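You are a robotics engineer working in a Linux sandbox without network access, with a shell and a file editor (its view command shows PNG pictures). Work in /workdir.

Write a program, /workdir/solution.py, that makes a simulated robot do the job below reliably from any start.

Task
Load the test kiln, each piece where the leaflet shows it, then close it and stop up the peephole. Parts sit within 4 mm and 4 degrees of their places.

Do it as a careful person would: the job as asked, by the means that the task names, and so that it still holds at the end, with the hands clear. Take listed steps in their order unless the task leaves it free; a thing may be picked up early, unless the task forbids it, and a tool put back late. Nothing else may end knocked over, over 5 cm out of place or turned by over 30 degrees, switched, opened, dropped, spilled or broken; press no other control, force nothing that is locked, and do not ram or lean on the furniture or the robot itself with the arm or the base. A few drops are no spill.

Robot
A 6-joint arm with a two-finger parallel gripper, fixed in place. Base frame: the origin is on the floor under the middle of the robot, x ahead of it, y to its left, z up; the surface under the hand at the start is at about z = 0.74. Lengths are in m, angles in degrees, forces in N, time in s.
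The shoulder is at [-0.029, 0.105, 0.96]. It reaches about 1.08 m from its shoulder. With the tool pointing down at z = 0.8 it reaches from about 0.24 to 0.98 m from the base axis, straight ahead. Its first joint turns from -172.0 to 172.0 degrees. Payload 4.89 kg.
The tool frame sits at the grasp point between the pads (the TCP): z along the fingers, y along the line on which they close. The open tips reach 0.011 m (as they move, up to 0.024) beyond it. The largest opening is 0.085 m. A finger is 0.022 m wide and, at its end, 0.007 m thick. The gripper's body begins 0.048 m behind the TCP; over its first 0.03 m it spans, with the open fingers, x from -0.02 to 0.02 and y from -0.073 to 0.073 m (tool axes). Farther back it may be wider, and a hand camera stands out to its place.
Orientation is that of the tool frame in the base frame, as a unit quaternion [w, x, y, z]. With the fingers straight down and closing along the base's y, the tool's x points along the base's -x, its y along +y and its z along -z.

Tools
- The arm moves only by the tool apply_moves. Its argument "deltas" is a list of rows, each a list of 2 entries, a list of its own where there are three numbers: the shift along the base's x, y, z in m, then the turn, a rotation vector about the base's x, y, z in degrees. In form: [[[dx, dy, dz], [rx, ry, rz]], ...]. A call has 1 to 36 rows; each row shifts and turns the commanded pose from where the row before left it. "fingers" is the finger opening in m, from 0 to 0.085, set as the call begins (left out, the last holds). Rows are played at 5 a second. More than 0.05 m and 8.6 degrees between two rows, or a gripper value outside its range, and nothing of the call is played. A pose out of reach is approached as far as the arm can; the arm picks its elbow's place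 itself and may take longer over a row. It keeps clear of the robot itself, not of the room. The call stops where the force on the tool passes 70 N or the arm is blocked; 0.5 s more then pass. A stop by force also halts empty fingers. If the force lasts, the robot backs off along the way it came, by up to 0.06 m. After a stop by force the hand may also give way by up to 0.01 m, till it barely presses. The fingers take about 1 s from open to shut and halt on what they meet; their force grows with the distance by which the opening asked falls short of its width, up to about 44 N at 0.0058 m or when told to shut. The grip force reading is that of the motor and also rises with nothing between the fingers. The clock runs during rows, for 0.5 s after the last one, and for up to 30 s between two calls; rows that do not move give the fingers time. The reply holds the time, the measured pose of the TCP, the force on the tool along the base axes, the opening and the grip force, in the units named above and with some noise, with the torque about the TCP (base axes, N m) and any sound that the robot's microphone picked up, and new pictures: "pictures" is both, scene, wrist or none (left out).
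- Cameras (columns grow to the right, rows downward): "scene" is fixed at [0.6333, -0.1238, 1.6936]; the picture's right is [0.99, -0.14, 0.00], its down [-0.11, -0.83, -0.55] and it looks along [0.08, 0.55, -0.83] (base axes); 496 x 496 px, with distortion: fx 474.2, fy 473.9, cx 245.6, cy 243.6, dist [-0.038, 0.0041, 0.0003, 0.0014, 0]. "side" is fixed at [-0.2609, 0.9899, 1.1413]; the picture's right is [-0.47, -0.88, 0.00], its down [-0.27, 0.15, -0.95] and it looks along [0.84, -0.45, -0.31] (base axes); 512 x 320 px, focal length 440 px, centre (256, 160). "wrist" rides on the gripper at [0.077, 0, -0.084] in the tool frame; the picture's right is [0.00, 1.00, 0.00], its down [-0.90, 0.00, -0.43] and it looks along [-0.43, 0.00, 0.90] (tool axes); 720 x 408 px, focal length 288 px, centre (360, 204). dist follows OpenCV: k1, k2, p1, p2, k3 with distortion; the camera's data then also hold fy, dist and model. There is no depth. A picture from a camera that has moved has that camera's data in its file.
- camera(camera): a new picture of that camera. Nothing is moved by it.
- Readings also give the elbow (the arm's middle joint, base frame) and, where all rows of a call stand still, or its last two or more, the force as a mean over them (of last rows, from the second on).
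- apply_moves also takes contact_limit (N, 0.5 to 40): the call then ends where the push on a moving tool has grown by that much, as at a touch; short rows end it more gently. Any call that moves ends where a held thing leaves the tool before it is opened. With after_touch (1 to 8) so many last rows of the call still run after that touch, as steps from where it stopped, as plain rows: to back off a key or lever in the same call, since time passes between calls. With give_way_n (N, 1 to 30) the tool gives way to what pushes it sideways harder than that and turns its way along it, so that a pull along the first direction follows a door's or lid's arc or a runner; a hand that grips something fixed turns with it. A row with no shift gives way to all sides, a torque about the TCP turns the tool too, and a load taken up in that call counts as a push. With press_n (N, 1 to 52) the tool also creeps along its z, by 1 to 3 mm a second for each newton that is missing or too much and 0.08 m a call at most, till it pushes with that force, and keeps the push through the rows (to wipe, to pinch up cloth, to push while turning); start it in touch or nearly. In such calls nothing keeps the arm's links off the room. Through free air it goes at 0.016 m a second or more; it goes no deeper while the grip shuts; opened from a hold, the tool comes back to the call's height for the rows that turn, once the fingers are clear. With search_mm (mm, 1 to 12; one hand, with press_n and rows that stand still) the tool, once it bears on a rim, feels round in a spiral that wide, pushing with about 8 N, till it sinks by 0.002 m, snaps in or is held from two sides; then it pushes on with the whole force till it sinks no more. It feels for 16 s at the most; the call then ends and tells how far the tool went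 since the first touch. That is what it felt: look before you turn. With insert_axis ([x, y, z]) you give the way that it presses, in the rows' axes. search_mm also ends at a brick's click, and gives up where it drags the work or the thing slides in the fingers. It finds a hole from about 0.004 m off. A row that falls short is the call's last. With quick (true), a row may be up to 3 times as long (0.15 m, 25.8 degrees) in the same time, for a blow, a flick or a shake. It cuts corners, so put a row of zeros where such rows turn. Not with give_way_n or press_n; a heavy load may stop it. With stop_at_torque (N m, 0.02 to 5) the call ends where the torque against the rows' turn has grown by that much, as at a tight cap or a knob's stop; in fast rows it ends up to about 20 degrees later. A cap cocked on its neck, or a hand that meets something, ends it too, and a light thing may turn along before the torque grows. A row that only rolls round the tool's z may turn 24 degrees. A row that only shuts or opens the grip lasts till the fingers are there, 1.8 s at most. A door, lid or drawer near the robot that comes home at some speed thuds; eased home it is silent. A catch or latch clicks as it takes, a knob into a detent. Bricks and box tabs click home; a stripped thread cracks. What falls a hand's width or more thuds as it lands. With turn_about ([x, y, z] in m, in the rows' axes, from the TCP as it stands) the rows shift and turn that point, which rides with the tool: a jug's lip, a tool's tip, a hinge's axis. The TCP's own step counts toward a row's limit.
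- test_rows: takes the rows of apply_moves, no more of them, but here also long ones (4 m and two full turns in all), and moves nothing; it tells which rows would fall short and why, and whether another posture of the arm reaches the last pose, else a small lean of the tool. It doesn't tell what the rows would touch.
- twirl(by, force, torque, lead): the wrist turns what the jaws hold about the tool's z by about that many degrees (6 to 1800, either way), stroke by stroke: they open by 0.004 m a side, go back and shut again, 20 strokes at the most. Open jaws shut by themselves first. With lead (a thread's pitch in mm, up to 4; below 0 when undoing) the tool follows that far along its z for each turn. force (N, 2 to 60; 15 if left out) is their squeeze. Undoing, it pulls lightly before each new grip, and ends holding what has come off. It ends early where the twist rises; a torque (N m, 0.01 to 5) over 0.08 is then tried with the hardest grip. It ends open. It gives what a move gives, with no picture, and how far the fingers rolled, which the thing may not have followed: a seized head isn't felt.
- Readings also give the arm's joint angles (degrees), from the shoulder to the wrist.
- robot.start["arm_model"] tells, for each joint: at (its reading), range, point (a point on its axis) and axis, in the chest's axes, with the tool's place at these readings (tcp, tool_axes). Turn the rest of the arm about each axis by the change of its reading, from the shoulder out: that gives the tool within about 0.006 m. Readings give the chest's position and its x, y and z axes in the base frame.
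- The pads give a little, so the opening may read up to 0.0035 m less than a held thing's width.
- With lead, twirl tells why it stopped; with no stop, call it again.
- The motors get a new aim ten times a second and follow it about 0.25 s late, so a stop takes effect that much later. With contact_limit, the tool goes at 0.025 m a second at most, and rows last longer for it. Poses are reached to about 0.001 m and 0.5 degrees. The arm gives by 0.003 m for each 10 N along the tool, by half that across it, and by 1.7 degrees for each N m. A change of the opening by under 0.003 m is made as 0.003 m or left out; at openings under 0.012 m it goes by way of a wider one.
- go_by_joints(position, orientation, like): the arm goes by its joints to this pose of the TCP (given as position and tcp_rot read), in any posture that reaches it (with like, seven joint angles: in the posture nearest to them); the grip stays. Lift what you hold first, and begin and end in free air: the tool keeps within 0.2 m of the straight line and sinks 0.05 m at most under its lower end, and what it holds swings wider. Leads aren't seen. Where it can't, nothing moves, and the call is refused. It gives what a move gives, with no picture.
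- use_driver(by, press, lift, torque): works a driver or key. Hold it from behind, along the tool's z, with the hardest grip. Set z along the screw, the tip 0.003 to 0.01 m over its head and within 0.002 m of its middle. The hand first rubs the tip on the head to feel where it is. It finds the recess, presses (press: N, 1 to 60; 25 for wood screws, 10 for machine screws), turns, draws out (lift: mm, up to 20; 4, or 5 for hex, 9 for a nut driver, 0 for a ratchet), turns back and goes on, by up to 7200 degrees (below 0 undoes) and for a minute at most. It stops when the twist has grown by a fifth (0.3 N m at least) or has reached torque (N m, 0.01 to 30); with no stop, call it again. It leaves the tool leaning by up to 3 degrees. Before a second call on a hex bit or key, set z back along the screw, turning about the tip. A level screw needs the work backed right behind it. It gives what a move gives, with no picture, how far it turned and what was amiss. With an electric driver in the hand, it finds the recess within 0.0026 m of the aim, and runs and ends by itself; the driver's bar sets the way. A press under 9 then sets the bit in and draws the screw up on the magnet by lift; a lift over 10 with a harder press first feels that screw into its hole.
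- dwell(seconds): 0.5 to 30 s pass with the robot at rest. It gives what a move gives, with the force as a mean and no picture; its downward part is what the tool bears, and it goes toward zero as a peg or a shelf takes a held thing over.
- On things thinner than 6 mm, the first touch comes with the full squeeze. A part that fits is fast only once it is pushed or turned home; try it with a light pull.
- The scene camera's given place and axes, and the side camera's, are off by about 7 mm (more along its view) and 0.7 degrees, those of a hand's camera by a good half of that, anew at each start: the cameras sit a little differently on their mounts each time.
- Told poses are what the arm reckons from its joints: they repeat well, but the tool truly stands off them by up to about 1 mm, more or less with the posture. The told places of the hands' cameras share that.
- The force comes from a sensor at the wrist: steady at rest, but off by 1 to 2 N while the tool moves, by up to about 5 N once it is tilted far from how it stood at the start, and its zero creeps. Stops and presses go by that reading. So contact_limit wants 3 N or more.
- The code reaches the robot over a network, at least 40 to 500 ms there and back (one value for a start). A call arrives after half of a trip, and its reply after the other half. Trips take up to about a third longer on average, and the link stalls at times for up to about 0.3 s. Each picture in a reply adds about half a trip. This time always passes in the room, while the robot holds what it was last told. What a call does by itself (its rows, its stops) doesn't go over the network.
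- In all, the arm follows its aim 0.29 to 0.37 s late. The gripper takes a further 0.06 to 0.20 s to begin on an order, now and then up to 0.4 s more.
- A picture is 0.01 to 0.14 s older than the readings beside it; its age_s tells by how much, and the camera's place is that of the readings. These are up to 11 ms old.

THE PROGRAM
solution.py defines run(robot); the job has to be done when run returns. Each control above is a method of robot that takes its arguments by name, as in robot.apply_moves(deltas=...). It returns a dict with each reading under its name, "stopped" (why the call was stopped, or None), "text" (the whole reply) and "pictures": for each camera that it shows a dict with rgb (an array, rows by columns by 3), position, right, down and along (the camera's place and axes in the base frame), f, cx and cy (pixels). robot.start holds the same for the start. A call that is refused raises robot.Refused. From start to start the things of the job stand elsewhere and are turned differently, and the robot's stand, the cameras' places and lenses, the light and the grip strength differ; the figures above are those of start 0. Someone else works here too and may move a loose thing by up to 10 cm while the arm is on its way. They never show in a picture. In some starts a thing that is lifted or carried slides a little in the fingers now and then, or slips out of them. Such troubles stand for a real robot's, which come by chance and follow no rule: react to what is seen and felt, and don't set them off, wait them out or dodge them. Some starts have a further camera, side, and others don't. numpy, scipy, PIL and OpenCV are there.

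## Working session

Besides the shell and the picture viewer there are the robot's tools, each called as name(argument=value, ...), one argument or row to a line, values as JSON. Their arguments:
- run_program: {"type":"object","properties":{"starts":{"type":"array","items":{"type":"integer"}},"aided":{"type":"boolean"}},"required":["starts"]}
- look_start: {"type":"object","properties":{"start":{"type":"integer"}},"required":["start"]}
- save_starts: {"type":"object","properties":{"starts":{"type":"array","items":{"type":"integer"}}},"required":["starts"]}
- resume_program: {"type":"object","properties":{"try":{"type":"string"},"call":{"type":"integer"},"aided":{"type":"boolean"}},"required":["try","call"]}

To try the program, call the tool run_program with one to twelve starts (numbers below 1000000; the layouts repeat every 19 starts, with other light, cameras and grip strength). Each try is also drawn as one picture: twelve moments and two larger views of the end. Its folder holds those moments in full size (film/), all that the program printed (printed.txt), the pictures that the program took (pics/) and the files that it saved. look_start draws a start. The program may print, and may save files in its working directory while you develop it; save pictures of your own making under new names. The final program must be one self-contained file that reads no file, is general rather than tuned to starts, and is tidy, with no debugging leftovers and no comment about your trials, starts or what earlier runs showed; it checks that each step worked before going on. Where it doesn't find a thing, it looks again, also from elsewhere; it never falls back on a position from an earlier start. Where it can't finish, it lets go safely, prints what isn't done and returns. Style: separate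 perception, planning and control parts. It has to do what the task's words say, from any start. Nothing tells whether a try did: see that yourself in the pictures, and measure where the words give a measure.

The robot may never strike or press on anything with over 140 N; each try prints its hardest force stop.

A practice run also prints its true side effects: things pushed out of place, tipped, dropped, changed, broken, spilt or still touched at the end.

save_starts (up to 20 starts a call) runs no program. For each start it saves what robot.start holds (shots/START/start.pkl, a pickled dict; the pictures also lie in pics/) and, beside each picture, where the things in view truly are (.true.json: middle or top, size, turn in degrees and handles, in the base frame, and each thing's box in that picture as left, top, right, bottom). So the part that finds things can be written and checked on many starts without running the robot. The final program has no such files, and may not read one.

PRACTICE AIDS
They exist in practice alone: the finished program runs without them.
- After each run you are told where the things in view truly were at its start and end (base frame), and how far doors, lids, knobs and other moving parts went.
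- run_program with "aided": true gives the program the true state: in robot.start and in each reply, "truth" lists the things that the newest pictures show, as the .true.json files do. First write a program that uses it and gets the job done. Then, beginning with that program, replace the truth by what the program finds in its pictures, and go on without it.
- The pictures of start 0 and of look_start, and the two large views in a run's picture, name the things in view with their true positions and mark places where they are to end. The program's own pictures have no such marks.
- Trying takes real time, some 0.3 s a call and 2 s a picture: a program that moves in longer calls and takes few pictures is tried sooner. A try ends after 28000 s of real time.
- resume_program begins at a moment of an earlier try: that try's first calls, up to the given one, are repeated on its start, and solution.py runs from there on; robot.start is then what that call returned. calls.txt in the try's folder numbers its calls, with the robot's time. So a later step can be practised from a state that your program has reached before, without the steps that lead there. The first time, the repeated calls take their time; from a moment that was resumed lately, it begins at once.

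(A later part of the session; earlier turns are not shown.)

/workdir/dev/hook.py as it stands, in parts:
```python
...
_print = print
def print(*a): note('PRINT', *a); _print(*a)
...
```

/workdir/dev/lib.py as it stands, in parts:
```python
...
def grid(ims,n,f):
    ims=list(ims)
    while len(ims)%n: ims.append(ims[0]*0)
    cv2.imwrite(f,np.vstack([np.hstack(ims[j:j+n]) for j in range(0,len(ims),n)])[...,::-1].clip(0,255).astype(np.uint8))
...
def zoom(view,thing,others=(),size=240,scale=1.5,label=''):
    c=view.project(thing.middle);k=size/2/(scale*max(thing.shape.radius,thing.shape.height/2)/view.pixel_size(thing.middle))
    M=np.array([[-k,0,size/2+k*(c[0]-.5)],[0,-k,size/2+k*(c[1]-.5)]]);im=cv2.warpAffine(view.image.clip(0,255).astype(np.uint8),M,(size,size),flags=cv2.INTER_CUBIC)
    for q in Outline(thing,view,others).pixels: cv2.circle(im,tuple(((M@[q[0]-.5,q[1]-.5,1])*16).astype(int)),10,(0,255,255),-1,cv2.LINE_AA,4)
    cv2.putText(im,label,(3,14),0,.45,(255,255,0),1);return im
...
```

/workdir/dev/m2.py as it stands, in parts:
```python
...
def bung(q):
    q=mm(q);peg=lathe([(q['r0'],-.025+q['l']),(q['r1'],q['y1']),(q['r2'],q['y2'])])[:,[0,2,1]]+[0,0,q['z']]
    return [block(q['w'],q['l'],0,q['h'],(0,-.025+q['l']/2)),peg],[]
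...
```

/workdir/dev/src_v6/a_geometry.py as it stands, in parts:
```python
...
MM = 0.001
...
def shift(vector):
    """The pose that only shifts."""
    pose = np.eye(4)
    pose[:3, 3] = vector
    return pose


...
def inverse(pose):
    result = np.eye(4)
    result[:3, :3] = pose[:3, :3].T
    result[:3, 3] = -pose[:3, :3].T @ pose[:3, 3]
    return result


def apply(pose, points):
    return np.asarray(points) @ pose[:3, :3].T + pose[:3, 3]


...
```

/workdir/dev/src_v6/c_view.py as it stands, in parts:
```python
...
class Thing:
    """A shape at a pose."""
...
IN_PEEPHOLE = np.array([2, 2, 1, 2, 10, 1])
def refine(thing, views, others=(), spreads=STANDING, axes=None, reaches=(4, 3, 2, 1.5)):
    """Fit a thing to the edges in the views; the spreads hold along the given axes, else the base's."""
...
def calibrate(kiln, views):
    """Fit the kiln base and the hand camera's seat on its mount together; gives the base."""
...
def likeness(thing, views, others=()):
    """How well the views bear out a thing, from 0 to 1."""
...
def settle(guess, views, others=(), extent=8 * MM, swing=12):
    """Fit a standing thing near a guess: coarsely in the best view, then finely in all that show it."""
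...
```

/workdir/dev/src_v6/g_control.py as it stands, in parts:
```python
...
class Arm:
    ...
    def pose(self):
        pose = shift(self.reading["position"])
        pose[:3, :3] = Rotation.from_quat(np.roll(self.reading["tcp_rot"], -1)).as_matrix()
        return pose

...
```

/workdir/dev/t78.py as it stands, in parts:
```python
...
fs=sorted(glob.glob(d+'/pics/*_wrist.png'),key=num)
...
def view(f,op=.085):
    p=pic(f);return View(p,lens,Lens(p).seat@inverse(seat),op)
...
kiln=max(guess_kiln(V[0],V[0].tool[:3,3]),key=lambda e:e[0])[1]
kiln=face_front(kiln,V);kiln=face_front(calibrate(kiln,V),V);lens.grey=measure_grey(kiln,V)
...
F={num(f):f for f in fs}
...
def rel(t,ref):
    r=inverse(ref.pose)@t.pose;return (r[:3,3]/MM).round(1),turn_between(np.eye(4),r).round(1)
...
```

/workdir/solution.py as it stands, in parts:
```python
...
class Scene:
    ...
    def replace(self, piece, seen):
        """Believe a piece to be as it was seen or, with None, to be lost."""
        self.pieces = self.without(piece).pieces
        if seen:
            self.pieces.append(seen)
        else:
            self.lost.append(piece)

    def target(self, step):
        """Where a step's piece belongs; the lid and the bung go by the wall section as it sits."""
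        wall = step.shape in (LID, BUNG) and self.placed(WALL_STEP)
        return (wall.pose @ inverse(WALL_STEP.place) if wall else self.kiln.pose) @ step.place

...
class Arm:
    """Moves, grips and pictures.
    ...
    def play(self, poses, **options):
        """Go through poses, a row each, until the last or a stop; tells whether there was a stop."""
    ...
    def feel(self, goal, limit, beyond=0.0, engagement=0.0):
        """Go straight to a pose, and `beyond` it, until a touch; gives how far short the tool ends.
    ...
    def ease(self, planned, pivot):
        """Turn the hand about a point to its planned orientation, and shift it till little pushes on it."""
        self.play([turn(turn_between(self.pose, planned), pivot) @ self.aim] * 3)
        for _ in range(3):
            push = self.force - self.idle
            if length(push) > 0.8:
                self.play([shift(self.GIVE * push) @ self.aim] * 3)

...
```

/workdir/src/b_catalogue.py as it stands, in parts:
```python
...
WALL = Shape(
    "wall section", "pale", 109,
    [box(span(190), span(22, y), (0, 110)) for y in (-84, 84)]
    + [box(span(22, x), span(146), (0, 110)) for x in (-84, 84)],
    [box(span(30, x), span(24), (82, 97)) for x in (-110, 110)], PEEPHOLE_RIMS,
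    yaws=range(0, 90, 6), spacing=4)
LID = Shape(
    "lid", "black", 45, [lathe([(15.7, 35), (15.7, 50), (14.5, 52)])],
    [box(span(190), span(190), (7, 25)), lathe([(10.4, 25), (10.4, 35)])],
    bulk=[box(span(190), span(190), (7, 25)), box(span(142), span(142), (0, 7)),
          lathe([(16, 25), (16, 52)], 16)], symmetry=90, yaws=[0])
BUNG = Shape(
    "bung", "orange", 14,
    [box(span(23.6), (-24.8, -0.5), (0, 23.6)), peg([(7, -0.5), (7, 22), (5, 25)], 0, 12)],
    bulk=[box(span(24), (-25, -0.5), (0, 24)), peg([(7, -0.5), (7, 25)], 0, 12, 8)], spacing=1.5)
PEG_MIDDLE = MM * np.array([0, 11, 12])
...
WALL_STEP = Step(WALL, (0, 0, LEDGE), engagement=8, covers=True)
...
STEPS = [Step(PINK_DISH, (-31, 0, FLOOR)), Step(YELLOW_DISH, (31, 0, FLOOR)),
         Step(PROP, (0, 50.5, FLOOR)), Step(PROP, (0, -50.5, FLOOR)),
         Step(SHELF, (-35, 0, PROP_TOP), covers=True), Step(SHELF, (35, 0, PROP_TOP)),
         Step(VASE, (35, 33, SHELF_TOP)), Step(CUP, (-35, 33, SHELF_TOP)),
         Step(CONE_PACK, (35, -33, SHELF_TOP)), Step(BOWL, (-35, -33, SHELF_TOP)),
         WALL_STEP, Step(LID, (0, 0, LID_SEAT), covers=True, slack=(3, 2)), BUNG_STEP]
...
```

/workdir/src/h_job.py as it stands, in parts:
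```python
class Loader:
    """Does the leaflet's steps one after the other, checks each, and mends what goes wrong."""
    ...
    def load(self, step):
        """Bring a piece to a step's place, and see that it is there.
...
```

View /workdir/view/a.png

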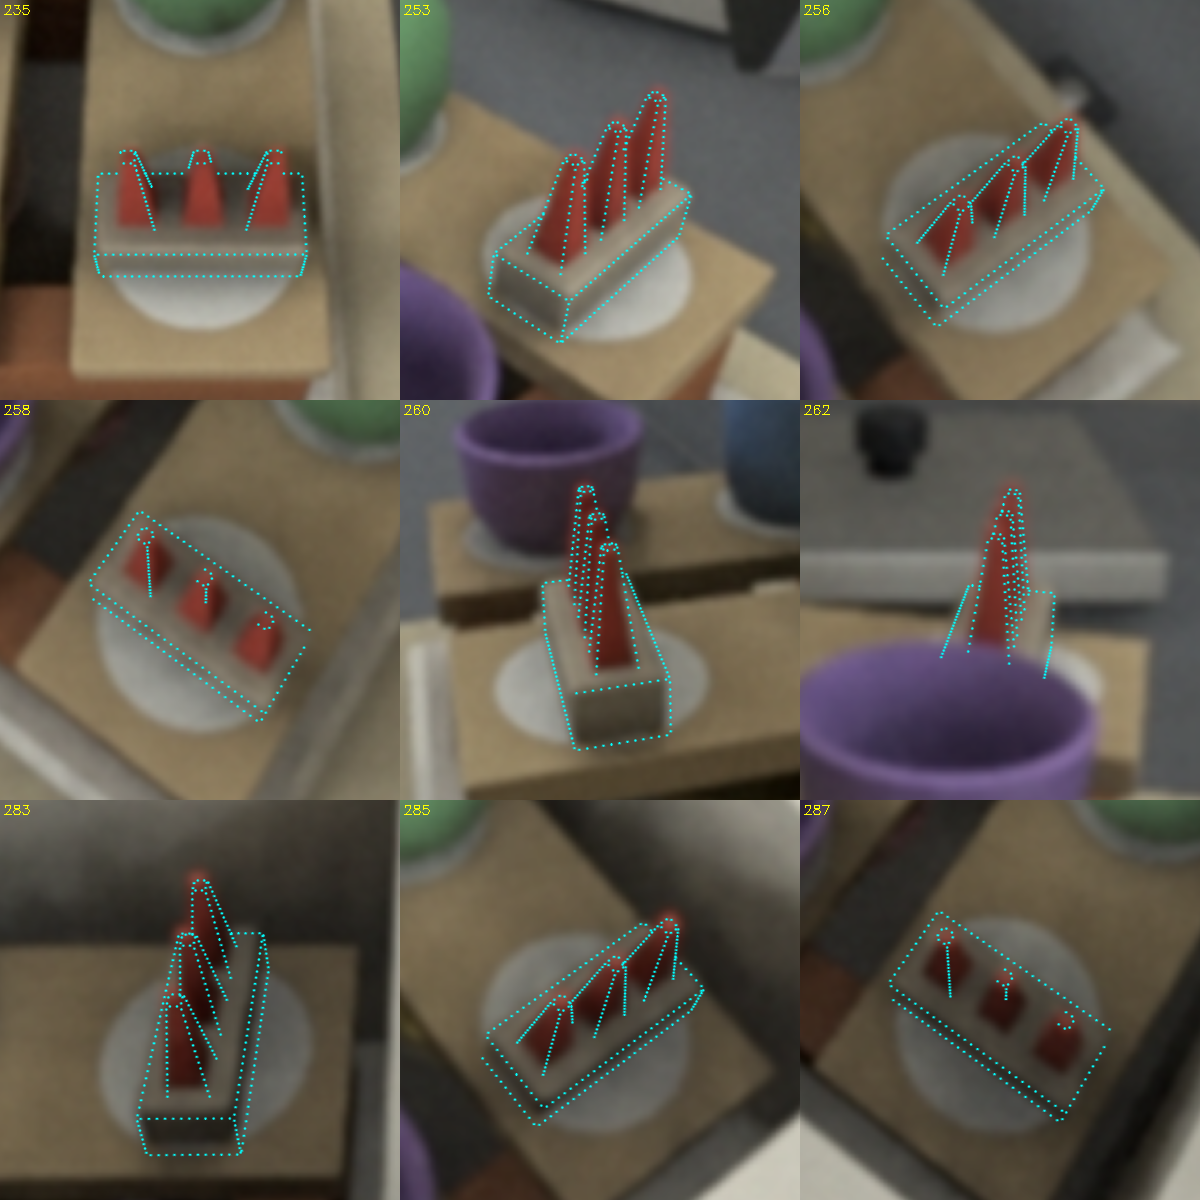

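```bash
cd /workdir && cat > dev/t82.py <<'EOF'
import sys
run,groups=sys.argv[1],eval(sys.argv[2])
sys.argv=['x',run,'[]','[]']
exec(open('/workdir/dev/t78.py').read())
V=[view(f) for f in fs[1:12]];kiln=calibrate(kiln,V)
wall=Thing(WALL,kiln.pose@WALL_STEP.place);lid=Thing(LID,kiln.pose@STEPS[-2].place);bung=Thing(BUNG,kiln.pose@STEPS[-1].place);ims=[]
for g in groups:
    vs=[view(F[n]) for n in g]
    b=refine(settle(bung,vs,[wall,lid]),vs,[wall,lid],IN_PEEPHOLE,bung.pose@shift(PEG_MIDDLE))
    print(g,(apply(inverse(bung.pose),b.middle)/MM-BUNG.middle/MM).round(1),rel(b,bung)[1],round(likeness(b,vs,[wall,lid]),2))
    ims+=[zoom(v,bung,[wall,lid],size=380,scale=1.5,label=str(n)) for v,n in zip(vs,g)]
grid(ims,3,'/workdir/view/a.png')
EOF
python dev/t82.py 051_start329 "[(367,370,372),(382,384,386)]"; grep -h -E "square|put bung|short" runs/040_start2*/notes.txt | tail -40 | cut -c1-160; grep -n "note(" src/h_job.py
```

```text
kiln [0.6085 0.5934 0.7403] -44.93904070311103
(367, 370, 372) [ 0.5 -1.7 -0.1] [4.  2.7 0.1] 0.78
(382, 384, 386) [ 0.3 -1.9 -0.2] [ 1.7 -0.3  1. ] 0.75
311 p83 square -0.2 [ 2.1 -0.4  0.9] [-0.   0.2 -1. ] 3
297 p78 square 0.4 [ 1.4 -0.2  0.6] [ 0.6 -0.2 -0.8] 3
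272 p72 square -1.4 [ 1.5 -0.4  0.3] [-1.4 -0.8 -0.3] 3
304 p81 square 0.5 [ 2.  -0.1 -0.4] [0.5 0.5 0. ] 3
326 p88 square 0.3 [2.  0.3 0.7] [0.4 0.  0.1] 3
317 p83 square -0.9 [ 2.8  0.1 -0.1] [-0.9 -0.8 -0.2] 3
293 p77 square -0.9 [ 3.4  0.5 -0.2] [-1.   0.1 -0.5] 3
346 p92 square -1.2 [ 3.1 -0.2 -0. ] [-1.2  0.2 -1. ] 3
288 p78 square -1.2 [ 1.9 -0.4  0.3] [-1.1 -2.  -0.5] 3
307 p81 square -0.5 [ 3.4 -0.3  0.2] [-0.4 -0.1 -0. ] 3
300 p81 square 0.3 [ 3.   0.3 -0.5] [ 0.2 -1.  -0.5] 3
293 p77 square 0.0 [ 2.2 -0.4  0.1] [ 0.1 -0.1 -0.5] 3
100:            note('kiln', [round(support, 2) for support, _ in found])
108:            note('calibrated', [round(edge_support(kiln, view)[0], 2) for view in views])
120:        note('survey', self.scene.kiln.pose[:3, 3].round(4), round(bearing(self.scene.kiln.pose[:, 0]), 2), len(views), len(self.scene.pieces), len(self.scene.cards), scene=self.scene)
200:                note('placed', step.shape.name, (offset(self.scene.placed(step), self.scene.target(step)) / (MM, 1)).round(1))
210:            note('move', move.piece.shape.name, round(move.cost, 1), round(move.grip.cost, 1), self.kinematics.joints(move.pick).round(), '' if self.scene.fills(Thing(move.piece.shape, move.target), step) else 'relay')
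219:            note('move', move.piece.shape.name, round(move.cost, 1), 'uncover')
242:            note('haul', self.arm.reading['wrist_force'], self.kinematics.joints(hook).round())
271:            note('grip', round(self.arm.opening / MM, 1), self.arm.reading['finger_force'], self.arm.reading['wrist_force'], ((self.arm.pose - tool)[:3, 3] / MM).round(1))
300:            note('touch', round(short / MM, 1), self.arm.reading['wrist_force'], round(self.arm.opening / MM, 1), ((self.arm.pose - tool)[:3, 3] @ target[:3, :3] / MM).round(1))
349:            note('square', round(aside / MM, 1), (turn_between(target, seated.pose) @ target[:3, :3]).round(1), ((seated.middle - apply(target, BUNG.middle)) @ target[:3, :3] / MM).round(1), len(views), thing=seated)
```

View /workdir/view/a.png

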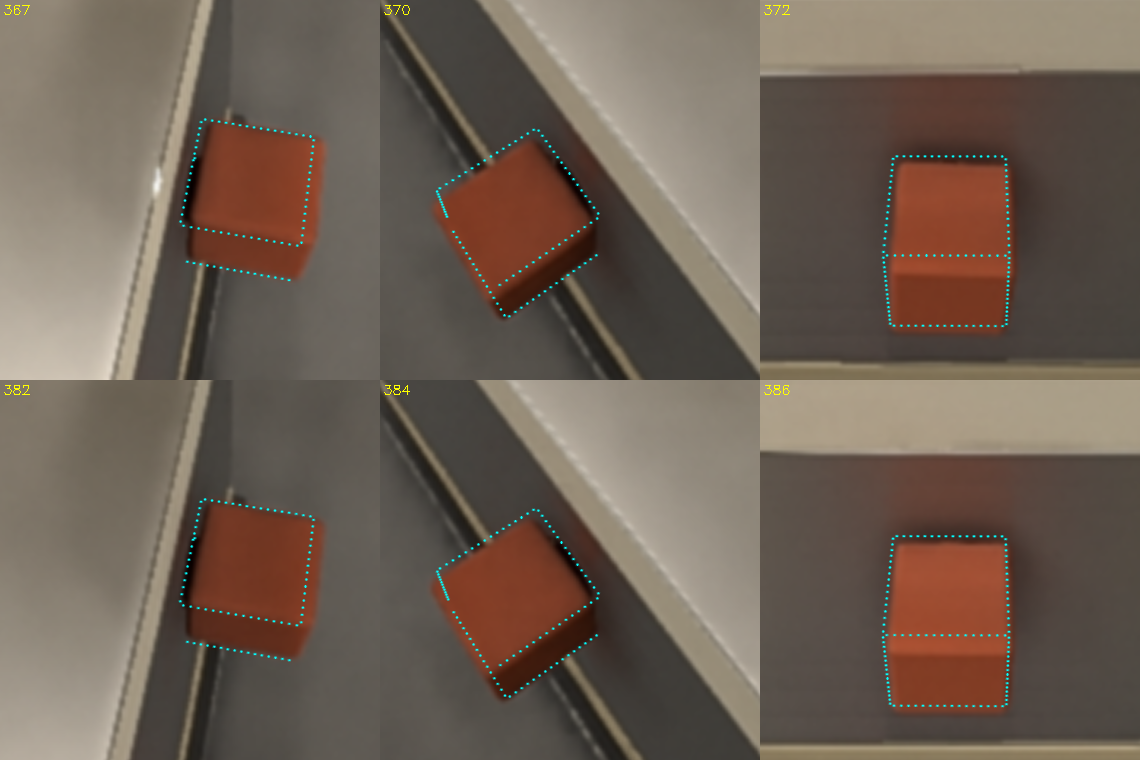

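```bash
cd /workdir && cat > dev/t83.py <<'EOF'
exec(open('/workdir/dev/lib.py').read())
import os
for d in [x for a in sys.argv[1:] for x in sorted(glob.glob(f'/workdir/runs/{a}_*'))]:
    if not os.path.exists(d+'/log.pkl'): continue
    L=pickle.load(open(d+'/log.pkl','rb'));N=L['notes']
    sc=[n[4] for n in N if n[4]];K=sc[0][0][1]
    for k,n in enumerate(N):
        if not n[2].startswith('square'): continue
        t=[m for m in N[:k] if m[2].startswith(('touch','square'))][-1]
        if not t[2].startswith('touch'): print('   again',' '.join(n[2].split()));continue
        C=L['calls'];i=t[0]-1
        while not('contact_limit' in C[i][2] or 'press_n' in C[i][2]): i-=1
        p0=np.array(C[i][3]['position']);out=[];j=i
        while True:
            r=C[j][3];out.append('%.1f(%.0fN)'%((np.array(r['position'])-p0)@K[:3,1]/MM,np.array(r['wrist_force'])@K[:3,1]))
            if 'fingers' in C[j][2]: break
            j+=1
        print(os.path.basename(d)[4:],'short',t[2].split()[1],(C[i][3]['stopped'] or 'no stop')[:9],' '.join(out),'|',' '.join(n[2].split()[2:]))
EOF
python dev/t83.py 036 040 043 050; sed -n 280,362p src/h_job.py
```

```text
start241 short 3.1 no stop 0.0(-6N) -0.2(-3N) -0.3(-3N) -0.4(-1N) -0.4(-0N) | [ 2.4 -1.4 0.9] [-0. -0.1 0. ] 3
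   again square -0.5 [ 2.7 -0. 0.6] [-0.4 -0.1 0.1] 3
start242 short -1.5 no stop 0.0(-9N) -0.1(-8N) -0.1(-5N) -0.2(-0N) -0.2(0N) | [ 2.3 -1.5 0.5] [-0.2 -0. -0.9] 3
   again square -0.4 [ 2.4 -1.2 0.4] [-0.3 0. -0.4] 3
start243 short -1.0 no stop 0.0(-7N) -0.3(-7N) -0.6(-2N) -0.6(-1N) -0.6(-1N) -0.6(-0N) | [ 1.6 -0.1 -0. ] [ 0. 0.9 -1.1] 3
start244 short 1.4 no stop 0.0(-5N) -0.1(-5N) -0.1(-0N) -0.4(1N) -0.5(0N) -0.5(0N) | [ 1.1 -0.3 0.6] [-0.2 -1.7 0.1] 3
start245 short 1.6 no stop 0.0(-7N) -0.5(-9N) -0.6(-2N) -0.8(-1N) -0.9(-0N) | [ 3.1 -0.8 0.2] [-0.8 -0. 0.9] 3
start246 short -2.7 no stop 0.0(-10N) -0.4(-6N) -0.5(-1N) -0.5(-1N) | [ 1.9 -0.3 1. ] [-0.4 0.1 0.1] 3
start247 short -1.2 no stop 0.0(-9N) -0.1(-5N) -0.1(-4N) -0.2(-0N) -0.2(0N) -0.2(0N) | [ 2.8 0.6 -0.1] [ 1.7 -0. -0.7] 3
start248 short -0.1 no stop 0.0(-2N) 0.0(-1N) 0.0(-1N) -0.1(-1N) -0.1(-1N) | [ 2. -0.9 0.3] [-0. 0.8 0.5] 3
start249 short 0.5 no stop 0.0(-6N) -0.0(-8N) -0.1(-0N) -0.2(0N) -0.2(0N) -0.2(0N) | [ 2.7 0.1 -0.9] [-0.9 -0.5 -1. ] 3
start250 short -1.2 no stop 0.0(-7N) 0.3(-6N) 0.2(-1N) 0.1(-1N) -0.6(-0N) -0.9(-0N) | [ 1.6 -2.1 -1.3] [-0.9 -0.6 -0.2] 3
   again square -0.4 [ 1.1 -1.4 -0.8] [-0.6 -0.6 0. ] 3
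   again square -0.6 [ 1.2 -1.2 -0.4] [-0.7 -0.5 -0.2] 3
start251 short -2.2 no stop 0.0(-3N) -0.1(-3N) -0.1(-4N) -0.8(1N) -0.1(-1N) -0.1(0N) | [ 1.3 -0.1 0.4] [-1. 0.6 -0.2] 3
start252 short -0.2 no stop 0.0(-7N) 0.0(-7N) -0.1(0N) -0.1(0N) -0.1(0N) | [ 3.1 -0.2 0. ] [-1.8 -1.4 -0.3] 3
start266 short -1.7 no stop 0.0(-8N) 0.1(-8N) -0.1(-1N) -0.1(-1N) -0.1(-1N) -0.1(-0N) | [ 2.1 -0.4 0.9] [-0. 0.2 -1. ] 3
start267 short -1.3 no stop 0.0(-6N) -0.1(-5N) -0.4(-1N) -0.4(-1N) 0.1(-0N) | [ 1.4 -0.2 0.6] [ 0.6 -0.2 -0.8] 3
start268 short 0.4 no stop 0.0(-4N) 1.3(-5N) 1.2(-1N) 1.2(-0N) 0.5(1N) 0.5(0N) | [ 1.5 -0.4 0.3] [-1.4 -0.8 -0.3] 3
start269 short -0.5 no stop 0.0(-1N) -0.1(-1N) 0.0(-1N) | [ 2. -0.1 -0.4] [0.5 0.5 0. ] 3
start271 short -1.3 no stop 0.0(-6N) -0.1(-6N) -0.2(-2N) -0.2(-2N) -0.8(-0N) -0.9(-1N) | [2. 0.3 0.7] [0.4 0. 0.1] 3
start273 short -1.3 no stop 0.0(-9N) -0.0(-9N) -0.1(-2N) -0.1(-1N) | [ 2.8 0.1 -0.1] [-0.9 -0.8 -0.2] 3
start274 short -0.9 no stop 0.0(-5N) -0.6(-3N) -0.6(0N) -0.6(0N) -0.6(0N) -0.7(1N) | [ 3.4 0.5 -0.2] [-1. 0.1 -0.5] 3
start275 short -1.7 no stop 0.0(-4N) -0.3(-3N) -0.4(-1N) -0.4(-1N) -0.4(-1N) -0.4(-0N) | [ 3.1 -0.2 -0. ] [-1.2 0.2 -1. ] 3
start276 short 0.8 no stop 0.0(-8N) 0.1(-9N) -0.0(-1N) -0.0(-1N) -0.8(0N) -0.8(-0N) | [ 1.9 -0.4 0.3] [-1.1 -2. -0.5] 3
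start282 short -0.9 no stop 0.0(-7N) -0.1(-4N) -0.1(-1N) -0.1(-1N) -1.0(-0N) -1.0(-0N) | [ 3.4 -0.3 0.2] [-0.4 -0.1 -0. ] 3
start283 short -0.8 no stop 0.0(-7N) 0.1(-7N) -0.1(-2N) -0.1(-1N) | [ 3. 0.3 -0.5] [ 0.2 -1. -0.5] 3
start284 short -0.9 no stop 0.0(-6N) -0.1(-7N) -0.2(-1N) -0.3(-1N) -0.3(-0N) -0.4(-0N) | [ 2.2 -0.4 0.1] [ 0.1 -0.1 -0.5] 3
start288 short 0.4 no stop 0.0(-8N) -0.1(-5N) -0.3(-0N) -0.4(-0N) -0.4(0N) | [ 1.5 -0.5 0.7] [-1.4 -1.5 -1. ] 3
start321 short -1.2 no stop 0.0(-9N) -0.1(-5N) -0.1(-3N) -0.3(-0N) -0.3(-0N) -0.2(-0N) | [ 1.8 -0.8 0.5] [-0.5 0. 0.4] 3
start321 short -0.5 no stop 0.0(-6N) -0.1(-5N) -0.1(-1N) -0.1(-0N) | [ 4. -0.9 -0.5] [-1.1 0.4 0. ] 3
start322 short -1.3 no stop 0.0(-10N) -0.1(-8N) -0.1(-3N) -0.6(1N) -0.7(1N) -0.7(0N) | [ 3.5 -0.1 0.3] [-0.1 -0.1 -1.6] 3
start324 short -0.6 no stop 0.0(-3N) 0.0(-4N) -0.1(0N) -0.1(-0N) -1.2(1N) -1.3(0N) | [ 2. 0.6 -0. ] [ 0.6 -1.2 -1.1] 3
start324 short -0.5 no stop 0.0(-7N) -0.1(-3N) -0.1(1N) -0.1(1N) | [ 1.8 -0.9 0.5] [ 0.1 -1. -0.9] 3
start325 short -0.5 no stop 0.0(-8N) -0.1(-8N) -0.1(-1N) -0.1(-1N) | [5. 0.4 0.1] [-0.9 0.5 0.6] 3
start325 short -1.5 no stop 0.0(-3N) 0.0(-3N) 0.0(-3N) -0.1(-1N) -0.1(-1N) -0.1(-0N) | [2.6 1.1 0.3] [ 0.3 0.1 -0.3] 3
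start326 short 0.9 no stop 0.0(-5N) 0.0(-5N) 0.0(-2N) -0.1(-0N) 0.0(0N) 0.0(0N) | [ 4.8 -0.1 0.2] [ 0.6 0.3 -0.2] 3
        self.scene.pieces.remove(seen)
        self.hold = hold
        self.arm.follow([out @ tool])
        return True

    def put(self, target):
        """Set the held piece down at a pose, let go once it is borne there, and see how it sits."""
        piece, width = Thing(self.hold.thing.shape, target), self.hold.width
        step = next((step for step in STEPS if self.scene.fills(piece, step)), None)
        way, engagement = self.planner.way_out(piece), step.engagement if step else 0.0
        out, sideways = shift(way), way[2] == 0
        self.go(out @ target @ inverse(self.hold.thing.pose), width)
        for attempt in range(3):
            self.check_hold(step)
            tool = target @ inverse(self.hold.thing.pose)
            self.arm.follow([out @ tool])
            short = self.arm.feel(tool, 8 if engagement else 5, 8 * MM, engagement)
            if sideways and attempt > 0 and short > 3.5 * MM:
                self.arm.feel_round(-way)
                short = (self.arm.pose - tool)[:3, 3] @ unit(way)
            note('touch', round(short / MM, 1), self.arm.reading['wrist_force'], round(self.arm.opening / MM, 1), ((self.arm.pose - tool)[:3, 3] @ target[:3, :3] / MM).round(1))
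            if short < (3.5 * MM if sideways or attempt == 0 else 0.01):
                break
            self.arm.follow([shift(way - short * unit(way)) @ self.arm.aim])
            if short > 0.015 and not sideways:
                self.planner.shunned.append(tool)
                raise Trouble("something is in the piece's way")
        else:
            raise Trouble("the piece does not go home")
        if sideways:
            self.arm.ease(tool, apply(target, PEG_MIDDLE))
        self.hold = None
        self.scene.pieces.append(piece)
        self.let_go(width + PLACE_ROOM, shift(way - short * unit(way)) @ self.arm.aim)
        if sideways:
            self.square(piece, tool, width, way)
        elif not self.scene.sight(piece, [self.arm.look()]):
            raise Trouble(f"the {piece.shape.name} is not as it was put")

    def check_hold(self, step):
        """Measure the piece in the fingers; on its way to a step's place, also look over the kiln's load."""
        view = self.arm.look()
        score = self.hold.watch(view, self.scene.things)
        if not self.is_holding():
            raise Trouble("the piece has slipped out")
        if step and score < LIKELY and self.heeds("hold"):
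            raise Trouble("the piece sits badly in the fingers")
        load = filter(None, map(self.scene.placed, STEPS if step else ()))
        held = self.hold.thing.moved(view.tool)
        if any(self.scene.doubts(piece, [view], True, held) for piece in load) and self.heeds("load"):
            raise Trouble("something in the kiln seems to have moved")

    def let_go(self, opening, retreat):
        """Open the fingers a little, and wide once the hand has drawn back."""
        self.arm.set_fingers(opening)
        self.arm.follow([retreat])
        self.arm.set_fingers(WIDEST_OPENING)

    def square(self, bung, tool, width, way):
        """The bung can roll about its peg as it is let go; if it has, grip it again where it sits."""
        target = bung.pose
        for _ in range(self.MOST_ATTEMPTS):
            views = self.near_views(bung)
            bung = self.scene.sight(bung, views)
            if not bung:
                raise Trouble("the bung is not as it was put")
            others = self.scene.without(bung).things
            seated = refine(bung, views, others, IN_PEEPHOLE, target @ shift(PEG_MIDDLE))
            aside = (apply(inverse(target) @ seated.pose, PEG_MIDDLE) - PEG_MIDDLE)[0]
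            note('square', round(aside / MM, 1), (turn_between(target, seated.pose) @ target[:3, :3]).round(1), ((seated.middle - apply(target, BUNG.middle)) @ target[:3, :3] / MM).round(1), len(views), thing=seated)
            if abs(turn_between(target, seated.pose) @ target[:3, 1]) < 1.3:
                return
            again = shift(aside * target[:3, 0]) @ tool
            self.go(shift(way) @ again, width + PICK_ROOM)
            if self.arm.feel(again, 6) < 2.5 * MM:
                self.arm.set_fingers(width - self.SQUEEZE)
                self.arm.ease(again, apply(target, PEG_MIDDLE))
            self.let_go(width + PLACE_ROOM, shift(way) @ self.arm.aim)

    def set_aside(self):
        """Put the held piece on a free place on the table."""
        grip = Grip(inverse(self.hold.thing.pose), self.hold.width, 0)
        move = self.planner.aside(self.hold.thing.moved(self.arm.pose), [(0, grip, self.arm.pose)])
```

```bash
cd /workdir && cp -r src dev/src_v7 && python - <<'EOF'
def sub(f,a,b):
    s=open(f).read(); assert s.count(a)==1,(f,a,s.count(a)); open(f,'w').write(s.replace(a,b))
f='src/h_job.py'
sub(f,'''"""The bung can roll about its peg as it is let go; if it has, grip it again where it sits."""''',
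'''"""The bung can roll or creep out as it is let go; if it has, grip it again and push it home."""''')
sub(f,'''            aside = (apply(inverse(target) @ seated.pose, PEG_MIDDLE) - PEG_MIDDLE)[0]
''','''            aside, inward = (apply(inverse(target) @ seated.pose, PEG_MIDDLE) - PEG_MIDDLE)[:2]
''')
sub(f,'''@ target[:3, 1]) < 1.3:
                return
            again = shift(aside * target[:3, 0]) @ tool
''','''@ target[:3, 1]) < 1.3 and inward > -1.8 * MM:
                return
            proud = min(inward, 0) * target[:3, 1]
            again = shift(aside * target[:3, 0] + proud) @ tool
''')
sub(f,'''                self.arm.ease(again, apply(target, PEG_MIDDLE))
''','''                self.arm.ease(again, apply(target, PEG_MIDDLE))
                self.arm.feel(shift(-proud) @ self.arm.aim, 4)
''')
EOF
diff -r src dev/src_v7; cat > dev/sabotage4.py <<'EOF'

# ---- dev only: leave the bung short the first time, to practise pushing it home
_ease = Arm.ease
_done = []
def _short_ease(self, planned, pivot):
    _ease(self, planned, pivot)
    if not _done:
        _done.append(1)
        back = np.random.default_rng(int(abs(pivot[0]) * 1e6)).choice([2.0, 2.8, 4.0]); _print('drawn back', back)
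        self.play([shift(-back * MM * _S[0].scene.kiln.pose[:3, 1]) @ self.aim] * 3)
Arm.ease = _short_ease
_near, _S, _init0 = Loader.near_views, [], Loader.__init__
def _init1(self, robot): _init0(self, robot); _S.append(self)
Loader.__init__ = _init1
def _near_views(self, piece):
    views = _near(self, piece)
    if piece.shape is BUNG:
        _print('truth', [(t['name'].split()[1], t['centre'], t['yaw'], t['tilt']) for t in _L.shots[-1]['truth'] or () if t['name'] in ('peephole bung', 'kiln wall section')])
    return views
Loader.near_views = _near_views
EOF
cat src/*.py dev/hook.py dev/sabotage4.py > solution.py && python -c "import solution" && rm -rf __pycache__
```

```text
diff -r src/h_job.py dev/src_v7/h_job.py
339c339
<         """The bung can roll or creep out as it is let go; if it has, grip it again and push it home."""
---
>         """The bung can roll about its peg as it is let go; if it has, grip it again where it sits."""
348c348
<             aside, inward = (apply(inverse(target) @ seated.pose, PEG_MIDDLE) - PEG_MIDDLE)[:2]
---
>             aside = (apply(inverse(target) @ seated.pose, PEG_MIDDLE) - PEG_MIDDLE)[0]
350c350
<             if abs(turn_between(target, seated.pose) @ target[:3, 1]) < 1.3 and inward > -1.8 * MM:
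---
>             if abs(turn_between(target, seated.pose) @ target[:3, 1]) < 1.3:
352,353c352
<             proud = min(inward, 0) * target[:3, 1]
<             again = shift(aside * target[:3, 0] + proud) @ tool
---
>             again = shift(aside * target[:3, 0]) @ tool
358d356
<                 self.arm.feel(shift(-proud) @ self.arm.aim, 4)
```

run_program(
  starts=[339,340,341,342,343,344],
  aided=true,
)

```text
start 339: the program ran to its end; ended at 831 s after 324 calls; force stops 0; side effects: none; picture: runs/052_start339/film.png
truly, at the start (base frame, m): kiln prop middle [0.393, 0.773, 0.759], turned -43.0 degrees; kiln shelf middle [0.451, 0.6, 0.744], turned -39.0 degrees; kiln prop middle [0.348, 0.681, 0.759], turned -30.0 degrees; kiln shelf middle [0.648, 0.657, 0.744], turned 102.0 degrees; pink unfired dish middle [0.769, 0.316, 0.751], turned -94.0 degrees; yellow unfired dish middle [0.597, 0.372, 0.751], turned 80.0 degrees; blue unfired cup middle [0.887, 0.101, 0.759], turned 90.0 degrees; green unfired vase middle [0.711, 0.239, 0.761], turned 180.0 degrees; purple unfired bowl middle [0.501, 0.544, 0.754], turned 147.0 degrees; witness cone pack middle [1.028, 0.134, 0.758], turned -121.0 degrees; kiln wall section middle [0.553, 0.874, 0.795], turned -32.0 degrees; kiln lid middle [0.982, 0.293, 0.766], turned 135.0 degrees; peephole bung middle [0.913, 0.163, 0.752], turned 64.0 degrees
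truly, at the end (base frame, m): kiln prop middle [0.679, 0.453, 0.802], turned 135.0 degrees; kiln shelf middle [0.739, 0.463, 0.825], turned -45.0 degrees; kiln prop middle [0.75, 0.525, 0.802], turned -45.0 degrees; kiln shelf middle [0.689, 0.513, 0.825], turned 135.0 degrees; pink unfired dish middle [0.692, 0.51, 0.794], turned -59.0 degrees; yellow unfired dish middle [0.737, 0.467, 0.794], turned 8.0 degrees; blue unfired cup middle [0.713, 0.537, 0.849], turned 30.0 degrees; green unfired vase middle [0.762, 0.488, 0.851], turned -179.0 degrees; purple unfired bowl middle [0.666, 0.49, 0.844], turned 104.0 degrees; witness cone pack middle [0.717, 0.441, 0.848], turned -45.0 degrees; kiln wall section middle [0.715, 0.489, 0.83], turned -45.0 degrees; kiln lid middle [0.715, 0.489, 0.904], turned 135.0 degrees; peephole bung middle [0.671, 0.395, 0.848], turned -45.0 degrees; test kiln leaflet middle [0.925, 0.664, 0.873], turned -49.0 degrees
drawn back 4.0
truth [('wall', [0.715, 0.489, 0.83], -45.0, 0), ('bung', [0.669, 0.393, 0.848], -45.0, 3)]
truth [('wall', [0.715, 0.489, 0.83], -45.0, 0), ('bung', [0.671, 0.395, 0.848], -45.0, 3)]
truth [('wall', [0.715, 0.489, 0.83], -45.0, 0), ('bung', [0.671, 0.395, 0.848], -45.0, 3)]
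The kiln is loaded and closed, and the peephole is stopped.

start 340: the program ran to its end; ended at 752 s after 321 calls; force stops 0; side effects: none; picture: runs/052_start340/film.png
truly, at the start (base frame, m): kiln prop middle [0.208, 0.658, 0.759], turned 133.0 degrees; kiln shelf middle [0.481, 0.633, 0.744], turned -51.0 degrees; kiln prop middle [0.326, 0.686, 0.759], turned 151.0 degrees; kiln shelf middle [0.442, 0.474, 0.744], turned -159.0 degrees; pink unfired dish middle [0.834, 0.1, 0.751], turned -165.0 degrees; yellow unfired dish middle [0.711, 0.325, 0.751], turned -112.0 degrees; blue unfired cup middle [0.728, 0.241, 0.759], turned 131.0 degrees; green unfired vase middle [0.533, 0.383, 0.761], turned -38.0 degrees; purple unfired bowl middle [0.845, 0.373, 0.754], turned -109.0 degrees; witness cone pack middle [0.799, 0.172, 0.758], turned -35.0 degrees; kiln wall section middle [0.461, 0.87, 0.795], turned 27.0 degrees; kiln lid middle [0.962, 0.262, 0.766], turned 147.0 degrees; peephole bung middle [0.873, 0.034, 0.752], turned -153.0 degrees
truly, at the end (base frame, m): kiln prop middle [0.607, 0.453, 0.802], turned -45.0 degrees; kiln shelf middle [0.619, 0.513, 0.825], turned -45.0 degrees; kiln prop middle [0.679, 0.524, 0.802], turned 135.0 degrees; kiln shelf middle [0.669, 0.464, 0.825], turned 135.0 degrees; pink unfired dish middle [0.622, 0.51, 0.794], turned -82.0 degrees; yellow unfired dish middle [0.666, 0.466, 0.794], turned -92.0 degrees; blue unfired cup middle [0.643, 0.536, 0.849], turned 114.0 degrees; green unfired vase middle [0.692, 0.487, 0.851], turned -42.0 degrees; purple unfired bowl middle [0.596, 0.489, 0.844], turned -90.0 degrees; witness cone pack middle [0.645, 0.44, 0.848], turned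 -45.0 degrees; kiln wall section middle [0.644, 0.488, 0.83], turned -45.0 degrees; kiln lid middle [0.644, 0.488, 0.904], turned 136.0 degrees; peephole bung middle [0.601, 0.394, 0.848], turned -44.0 degrees; test kiln leaflet middle [0.882, 0.702, 0.873], turned -58.0 degrees
shelf: the fingers did not shut on the piece
drawn back 4.0
truth [('wall', [0.644, 0.488, 0.83], -45.0, 0), ('bung', [0.599, 0.392, 0.848], -45.0, 3)]
truth [('wall', [0.644, 0.488, 0.83], -45.0, 0), ('bung', [0.601, 0.394, 0.848], -44.0, 3)]
The kiln is loaded and closed, and the peephole is stopped.

start 341: the program ran to its end; ended at 786 s after 331 calls; force stops 0; side effects: none; picture: runs/052_start341/film.png
truly, at the start (base frame, m): kiln prop middle [0.201, 0.832, 0.759], turned -37.0 degrees; kiln shelf middle [0.314, 0.653, 0.744], turned -46.0 degrees; kiln prop middle [0.207, 0.727, 0.759], turned -41.0 degrees; kiln shelf middle [0.361, 0.54, 0.744], turned 47.0 degrees; pink unfired dish middle [0.637, 0.294, 0.751], turned -112.0 degrees; yellow unfired dish middle [0.674, 0.463, 0.751], turned -128.0 degrees; blue unfired cup middle [0.795, 0.178, 0.759], turned 146.0 degrees; green unfired vase middle [0.467, 0.443, 0.761], turned -38.0 degrees; purple unfired bowl middle [0.553, 0.357, 0.754], turned -61.0 degrees; witness cone pack middle [0.748, 0.462, 0.758], turned 45.0 degrees; kiln wall section middle [0.41, 0.827, 0.795], turned -53.0 degrees; kiln lid middle [0.85, 0.356, 0.766], turned -44.0 degrees; peephole bung middle [0.913, 0.192, 0.752], turned 41.0 degrees
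truly, at the end (base frame, m): kiln prop middle [0.536, 0.524, 0.802], turned 135.0 degrees; kiln shelf middle [0.597, 0.534, 0.825], turned -45.0 degrees; kiln prop middle [0.608, 0.594, 0.802], turned 135.0 degrees; kiln shelf middle [0.547, 0.583, 0.825], turned -45.0 degrees; pink unfired dish middle [0.551, 0.581, 0.794], turned -72.0 degrees; yellow unfired dish middle [0.595, 0.536, 0.794], turned -124.0 degrees; blue unfired cup middle [0.57, 0.607, 0.849], turned 79.0 degrees; green unfired vase middle [0.62, 0.557, 0.851], turned -45.0 degrees; purple unfired bowl middle [0.524, 0.56, 0.844], turned -91.0 degrees; witness cone pack middle [0.574, 0.51, 0.848], turned 135.0 degrees; kiln wall section middle [0.574, 0.559, 0.83], turned -45.0 degrees; kiln lid middle [0.572, 0.559, 0.904], turned -45.0 degrees; peephole bung middle [0.528, 0.464, 0.848], turned -45.0 degrees; test kiln leaflet middle [0.763, 0.843, 0.873], turned -41.0 degrees
shelf: a move was stopped in row 9: the held thing left the tool
drawn back 2.8
truth [('wall', [0.574, 0.559, 0.83], -45.0, 0), ('bung', [0.528, 0.464, 0.848], -45.0, 3)]
truth [('wall', [0.574, 0.559, 0.83], -45.0, 0), ('bung', [0.528, 0.464, 0.848], -45.0, 3)]
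The kiln is loaded and closed, and the peephole is stopped.

start 342: the program ran to its end; ended at 757 s after 293 calls; force stops 0; side effects: none; picture: runs/052_start342/film.png
truly, at the start (base frame, m): kiln prop middle [0.279, 0.693, 0.759], turned -51.0 degrees; kiln shelf middle [0.428, 0.6, 0.744], turned -33.0 degrees; kiln prop middle [0.294, 0.756, 0.759], turned -37.0 degrees; kiln shelf middle [0.559, 0.716, 0.744], turned -69.0 degrees; pink unfired dish middle [0.462, 0.507, 0.751], turned 83.0 degrees; yellow unfired dish middle [0.915, 0.125, 0.751], turned -119.0 degrees; blue unfired cup middle [0.666, 0.334, 0.759], turned 7.0 degrees; green unfired vase middle [0.6, 0.371, 0.761], turned -80.0 degrees; purple unfired bowl middle [0.796, 0.455, 0.754], turned 132.0 degrees; witness cone pack middle [0.755, 0.244, 0.758], turned 66.0 degrees; kiln wall section middle [0.459, 0.925, 0.795], turned 78.0 degrees; kiln lid middle [0.937, 0.351, 0.766], turned 155.0 degrees; peephole bung middle [0.836, 0.23, 0.752], turned 45.0 degrees
truly, at the end (base frame, m): kiln prop middle [0.679, 0.595, 0.802], turned 135.0 degrees; kiln shelf middle [0.668, 0.533, 0.825], turned -45.0 degrees; kiln prop middle [0.607, 0.524, 0.802], turned 135.0 degrees; kiln shelf middle [0.618, 0.584, 0.825], turned -45.0 degrees; pink unfired dish middle [0.622, 0.581, 0.794], turned 112.0 degrees; yellow unfired dish middle [0.666, 0.537, 0.794], turned -149.0 degrees; blue unfired cup middle [0.642, 0.607, 0.849], turned -3.0 degrees; green unfired vase middle [0.692, 0.557, 0.851], turned -50.0 degrees; purple unfired bowl middle [0.595, 0.56, 0.844], turned -153.0 degrees; witness cone pack middle [0.645, 0.511, 0.848], turned 135.0 degrees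; kiln wall section middle [0.644, 0.559, 0.83], turned -45.0 degrees; kiln lid middle [0.644, 0.559, 0.904], turned 135.0 degrees; peephole bung middle [0.6, 0.465, 0.848], turned -44.0 degrees; test kiln leaflet middle [0.831, 0.755, 0.873], turned -49.0 degrees
drawn back 2.8
truth [('wall', [0.644, 0.559, 0.83], -45.0, 0), ('bung', [0.599, 0.464, 0.848], -45.0, 3)]
truth [('wall', [0.644, 0.559, 0.83], -45.0, 0), ('bung', [0.6, 0.465, 0.848], -44.0, 3)]
The kiln is loaded and closed, and the peephole is stopped.

start 343: the program ran to its end; ended at 756 s after 314 calls; force stops 0; side effects: none; picture: runs/052_start343/film.png
truly, at the start (base frame, m): kiln prop middle [0.284, 0.848, 0.759], turned -43.0 degrees; kiln shelf middle [0.344, 0.685, 0.744], turned -48.0 degrees; kiln prop middle [0.261, 0.782, 0.759], turned 143.0 degrees; kiln shelf middle [0.416, 0.621, 0.744], turned -46.0 degrees; pink unfired dish middle [0.544, 0.446, 0.751], turned -59.0 degrees; yellow unfired dish middle [0.767, 0.366, 0.751], turned 135.0 degrees; blue unfired cup middle [0.641, 0.36, 0.759], turned 73.0 degrees; green unfired vase middle [0.722, 0.453, 0.761], turned 24.0 degrees; purple unfired bowl middle [0.794, 0.491, 0.754], turned -21.0 degrees; witness cone pack middle [0.828, 0.245, 0.758], turned -54.0 degrees; kiln wall section middle [0.431, 0.883, 0.795], turned -42.0 degrees; kiln lid middle [0.963, 0.31, 0.766], turned 55.0 degrees; peephole bung middle [0.839, 0.568, 0.752], turned 53.0 degrees
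truly, at the end (base frame, m): kiln prop middle [0.572, 0.558, 0.802], turned -45.0 degrees; kiln shelf middle [0.633, 0.569, 0.825], turned -45.0 degrees; kiln prop middle [0.643, 0.63, 0.802], turned -45.0 degrees; kiln shelf middle [0.583, 0.619, 0.825], turned -45.0 degrees; pink unfired dish middle [0.587, 0.617, 0.794], turned -54.0 degrees; yellow unfired dish middle [0.631, 0.572, 0.794], turned 132.0 degrees; blue unfired cup middle [0.607, 0.642, 0.849], turned 44.0 degrees; green unfired vase middle [0.656, 0.592, 0.851], turned 40.0 degrees; purple unfired bowl middle [0.56, 0.595, 0.844], turned 17.0 degrees; witness cone pack middle [0.609, 0.546, 0.848], turned -46.0 degrees; kiln wall section middle [0.608, 0.594, 0.83], turned -44.0 degrees; kiln lid middle [0.608, 0.594, 0.904], turned 45.0 degrees; peephole bung middle [0.565, 0.501, 0.848], turned -45.0 degrees; test kiln leaflet middle [0.811, 0.86, 0.873], turned -48.0 degrees
drawn back 4.0
truth [('wall', [0.608, 0.594, 0.83], -44.0, 0), ('bung', [0.562, 0.498, 0.848], -46.0, 4)]
truth [('wall', [0.608, 0.594, 0.83], -44.0, 0), ('bung', [0.565, 0.501, 0.848], -45.0, 3)]
The kiln is loaded and closed, and the peephole is stopped.

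start 344: the program ran to its end; ended at 704 s after 295 calls; force stops 0; side effects: none; picture: runs/052_start344/film.png
truly, at the start (base frame, m): kiln prop middle [0.229, 0.721, 0.759], turned -30.0 degrees; kiln shelf middle [0.386, 0.715, 0.744], turned -32.0 degrees; kiln prop middle [0.311, 0.806, 0.759], turned 127.0 degrees; kiln shelf middle [0.444, 0.617, 0.744], turned -19.0 degrees; pink unfired dish middle [0.548, 0.441, 0.751], turned -22.0 degrees; yellow unfired dish middle [0.761, 0.4, 0.751], turned -86.0 degrees; blue unfired cup middle [0.614, 0.374, 0.759], turned -101.0 degrees; green unfired vase middle [0.783, 0.214, 0.761], turned -120.0 degrees; purple unfired bowl middle [0.841, 0.48, 0.754], turned -67.0 degrees; witness cone pack middle [0.946, 0.159, 0.758], turned 60.0 degrees; kiln wall section middle [0.521, 0.931, 0.795], turned -37.0 degrees; kiln lid middle [0.963, 0.356, 0.766], turned -48.0 degrees; peephole bung middle [0.849, 0.138, 0.752], turned 22.0 degrees
truly, at the end (base frame, m): kiln prop middle [0.608, 0.524, 0.802], turned 135.0 degrees; kiln shelf middle [0.668, 0.534, 0.825], turned -45.0 degrees; kiln prop middle [0.679, 0.595, 0.802], turned -45.0 degrees; kiln shelf middle [0.618, 0.584, 0.825], turned -45.0 degrees; pink unfired dish middle [0.622, 0.581, 0.794], turned -16.0 degrees; yellow unfired dish middle [0.665, 0.537, 0.794], turned -121.0 degrees; blue unfired cup middle [0.641, 0.607, 0.849], turned -167.0 degrees; green unfired vase middle [0.691, 0.558, 0.851], turned -69.0 degrees; purple unfired bowl middle [0.595, 0.561, 0.844], turned -84.0 degrees; witness cone pack middle [0.644, 0.511, 0.848], turned 135.0 degrees; kiln wall section middle [0.643, 0.56, 0.83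], turned -45.0 degrees; kiln lid middle [0.643, 0.56, 0.904], turned -45.0 degrees; peephole bung middle [0.6, 0.466, 0.848], turned -45.0 degrees; test kiln leaflet middle [0.893, 0.77, 0.873], turned -43.0 degrees
drawn back 4.0
truth [('wall', [0.643, 0.56, 0.83], -45.0, 0), ('bung', [0.597, 0.463, 0.848], -45.0, 4)]
truth [('wall', [0.643, 0.56, 0.83], -45.0, 0), ('bung', [0.6, 0.466, 0.848], -45.0, 3)]
The kiln is loaded and closed, and the peephole is stopped.
```

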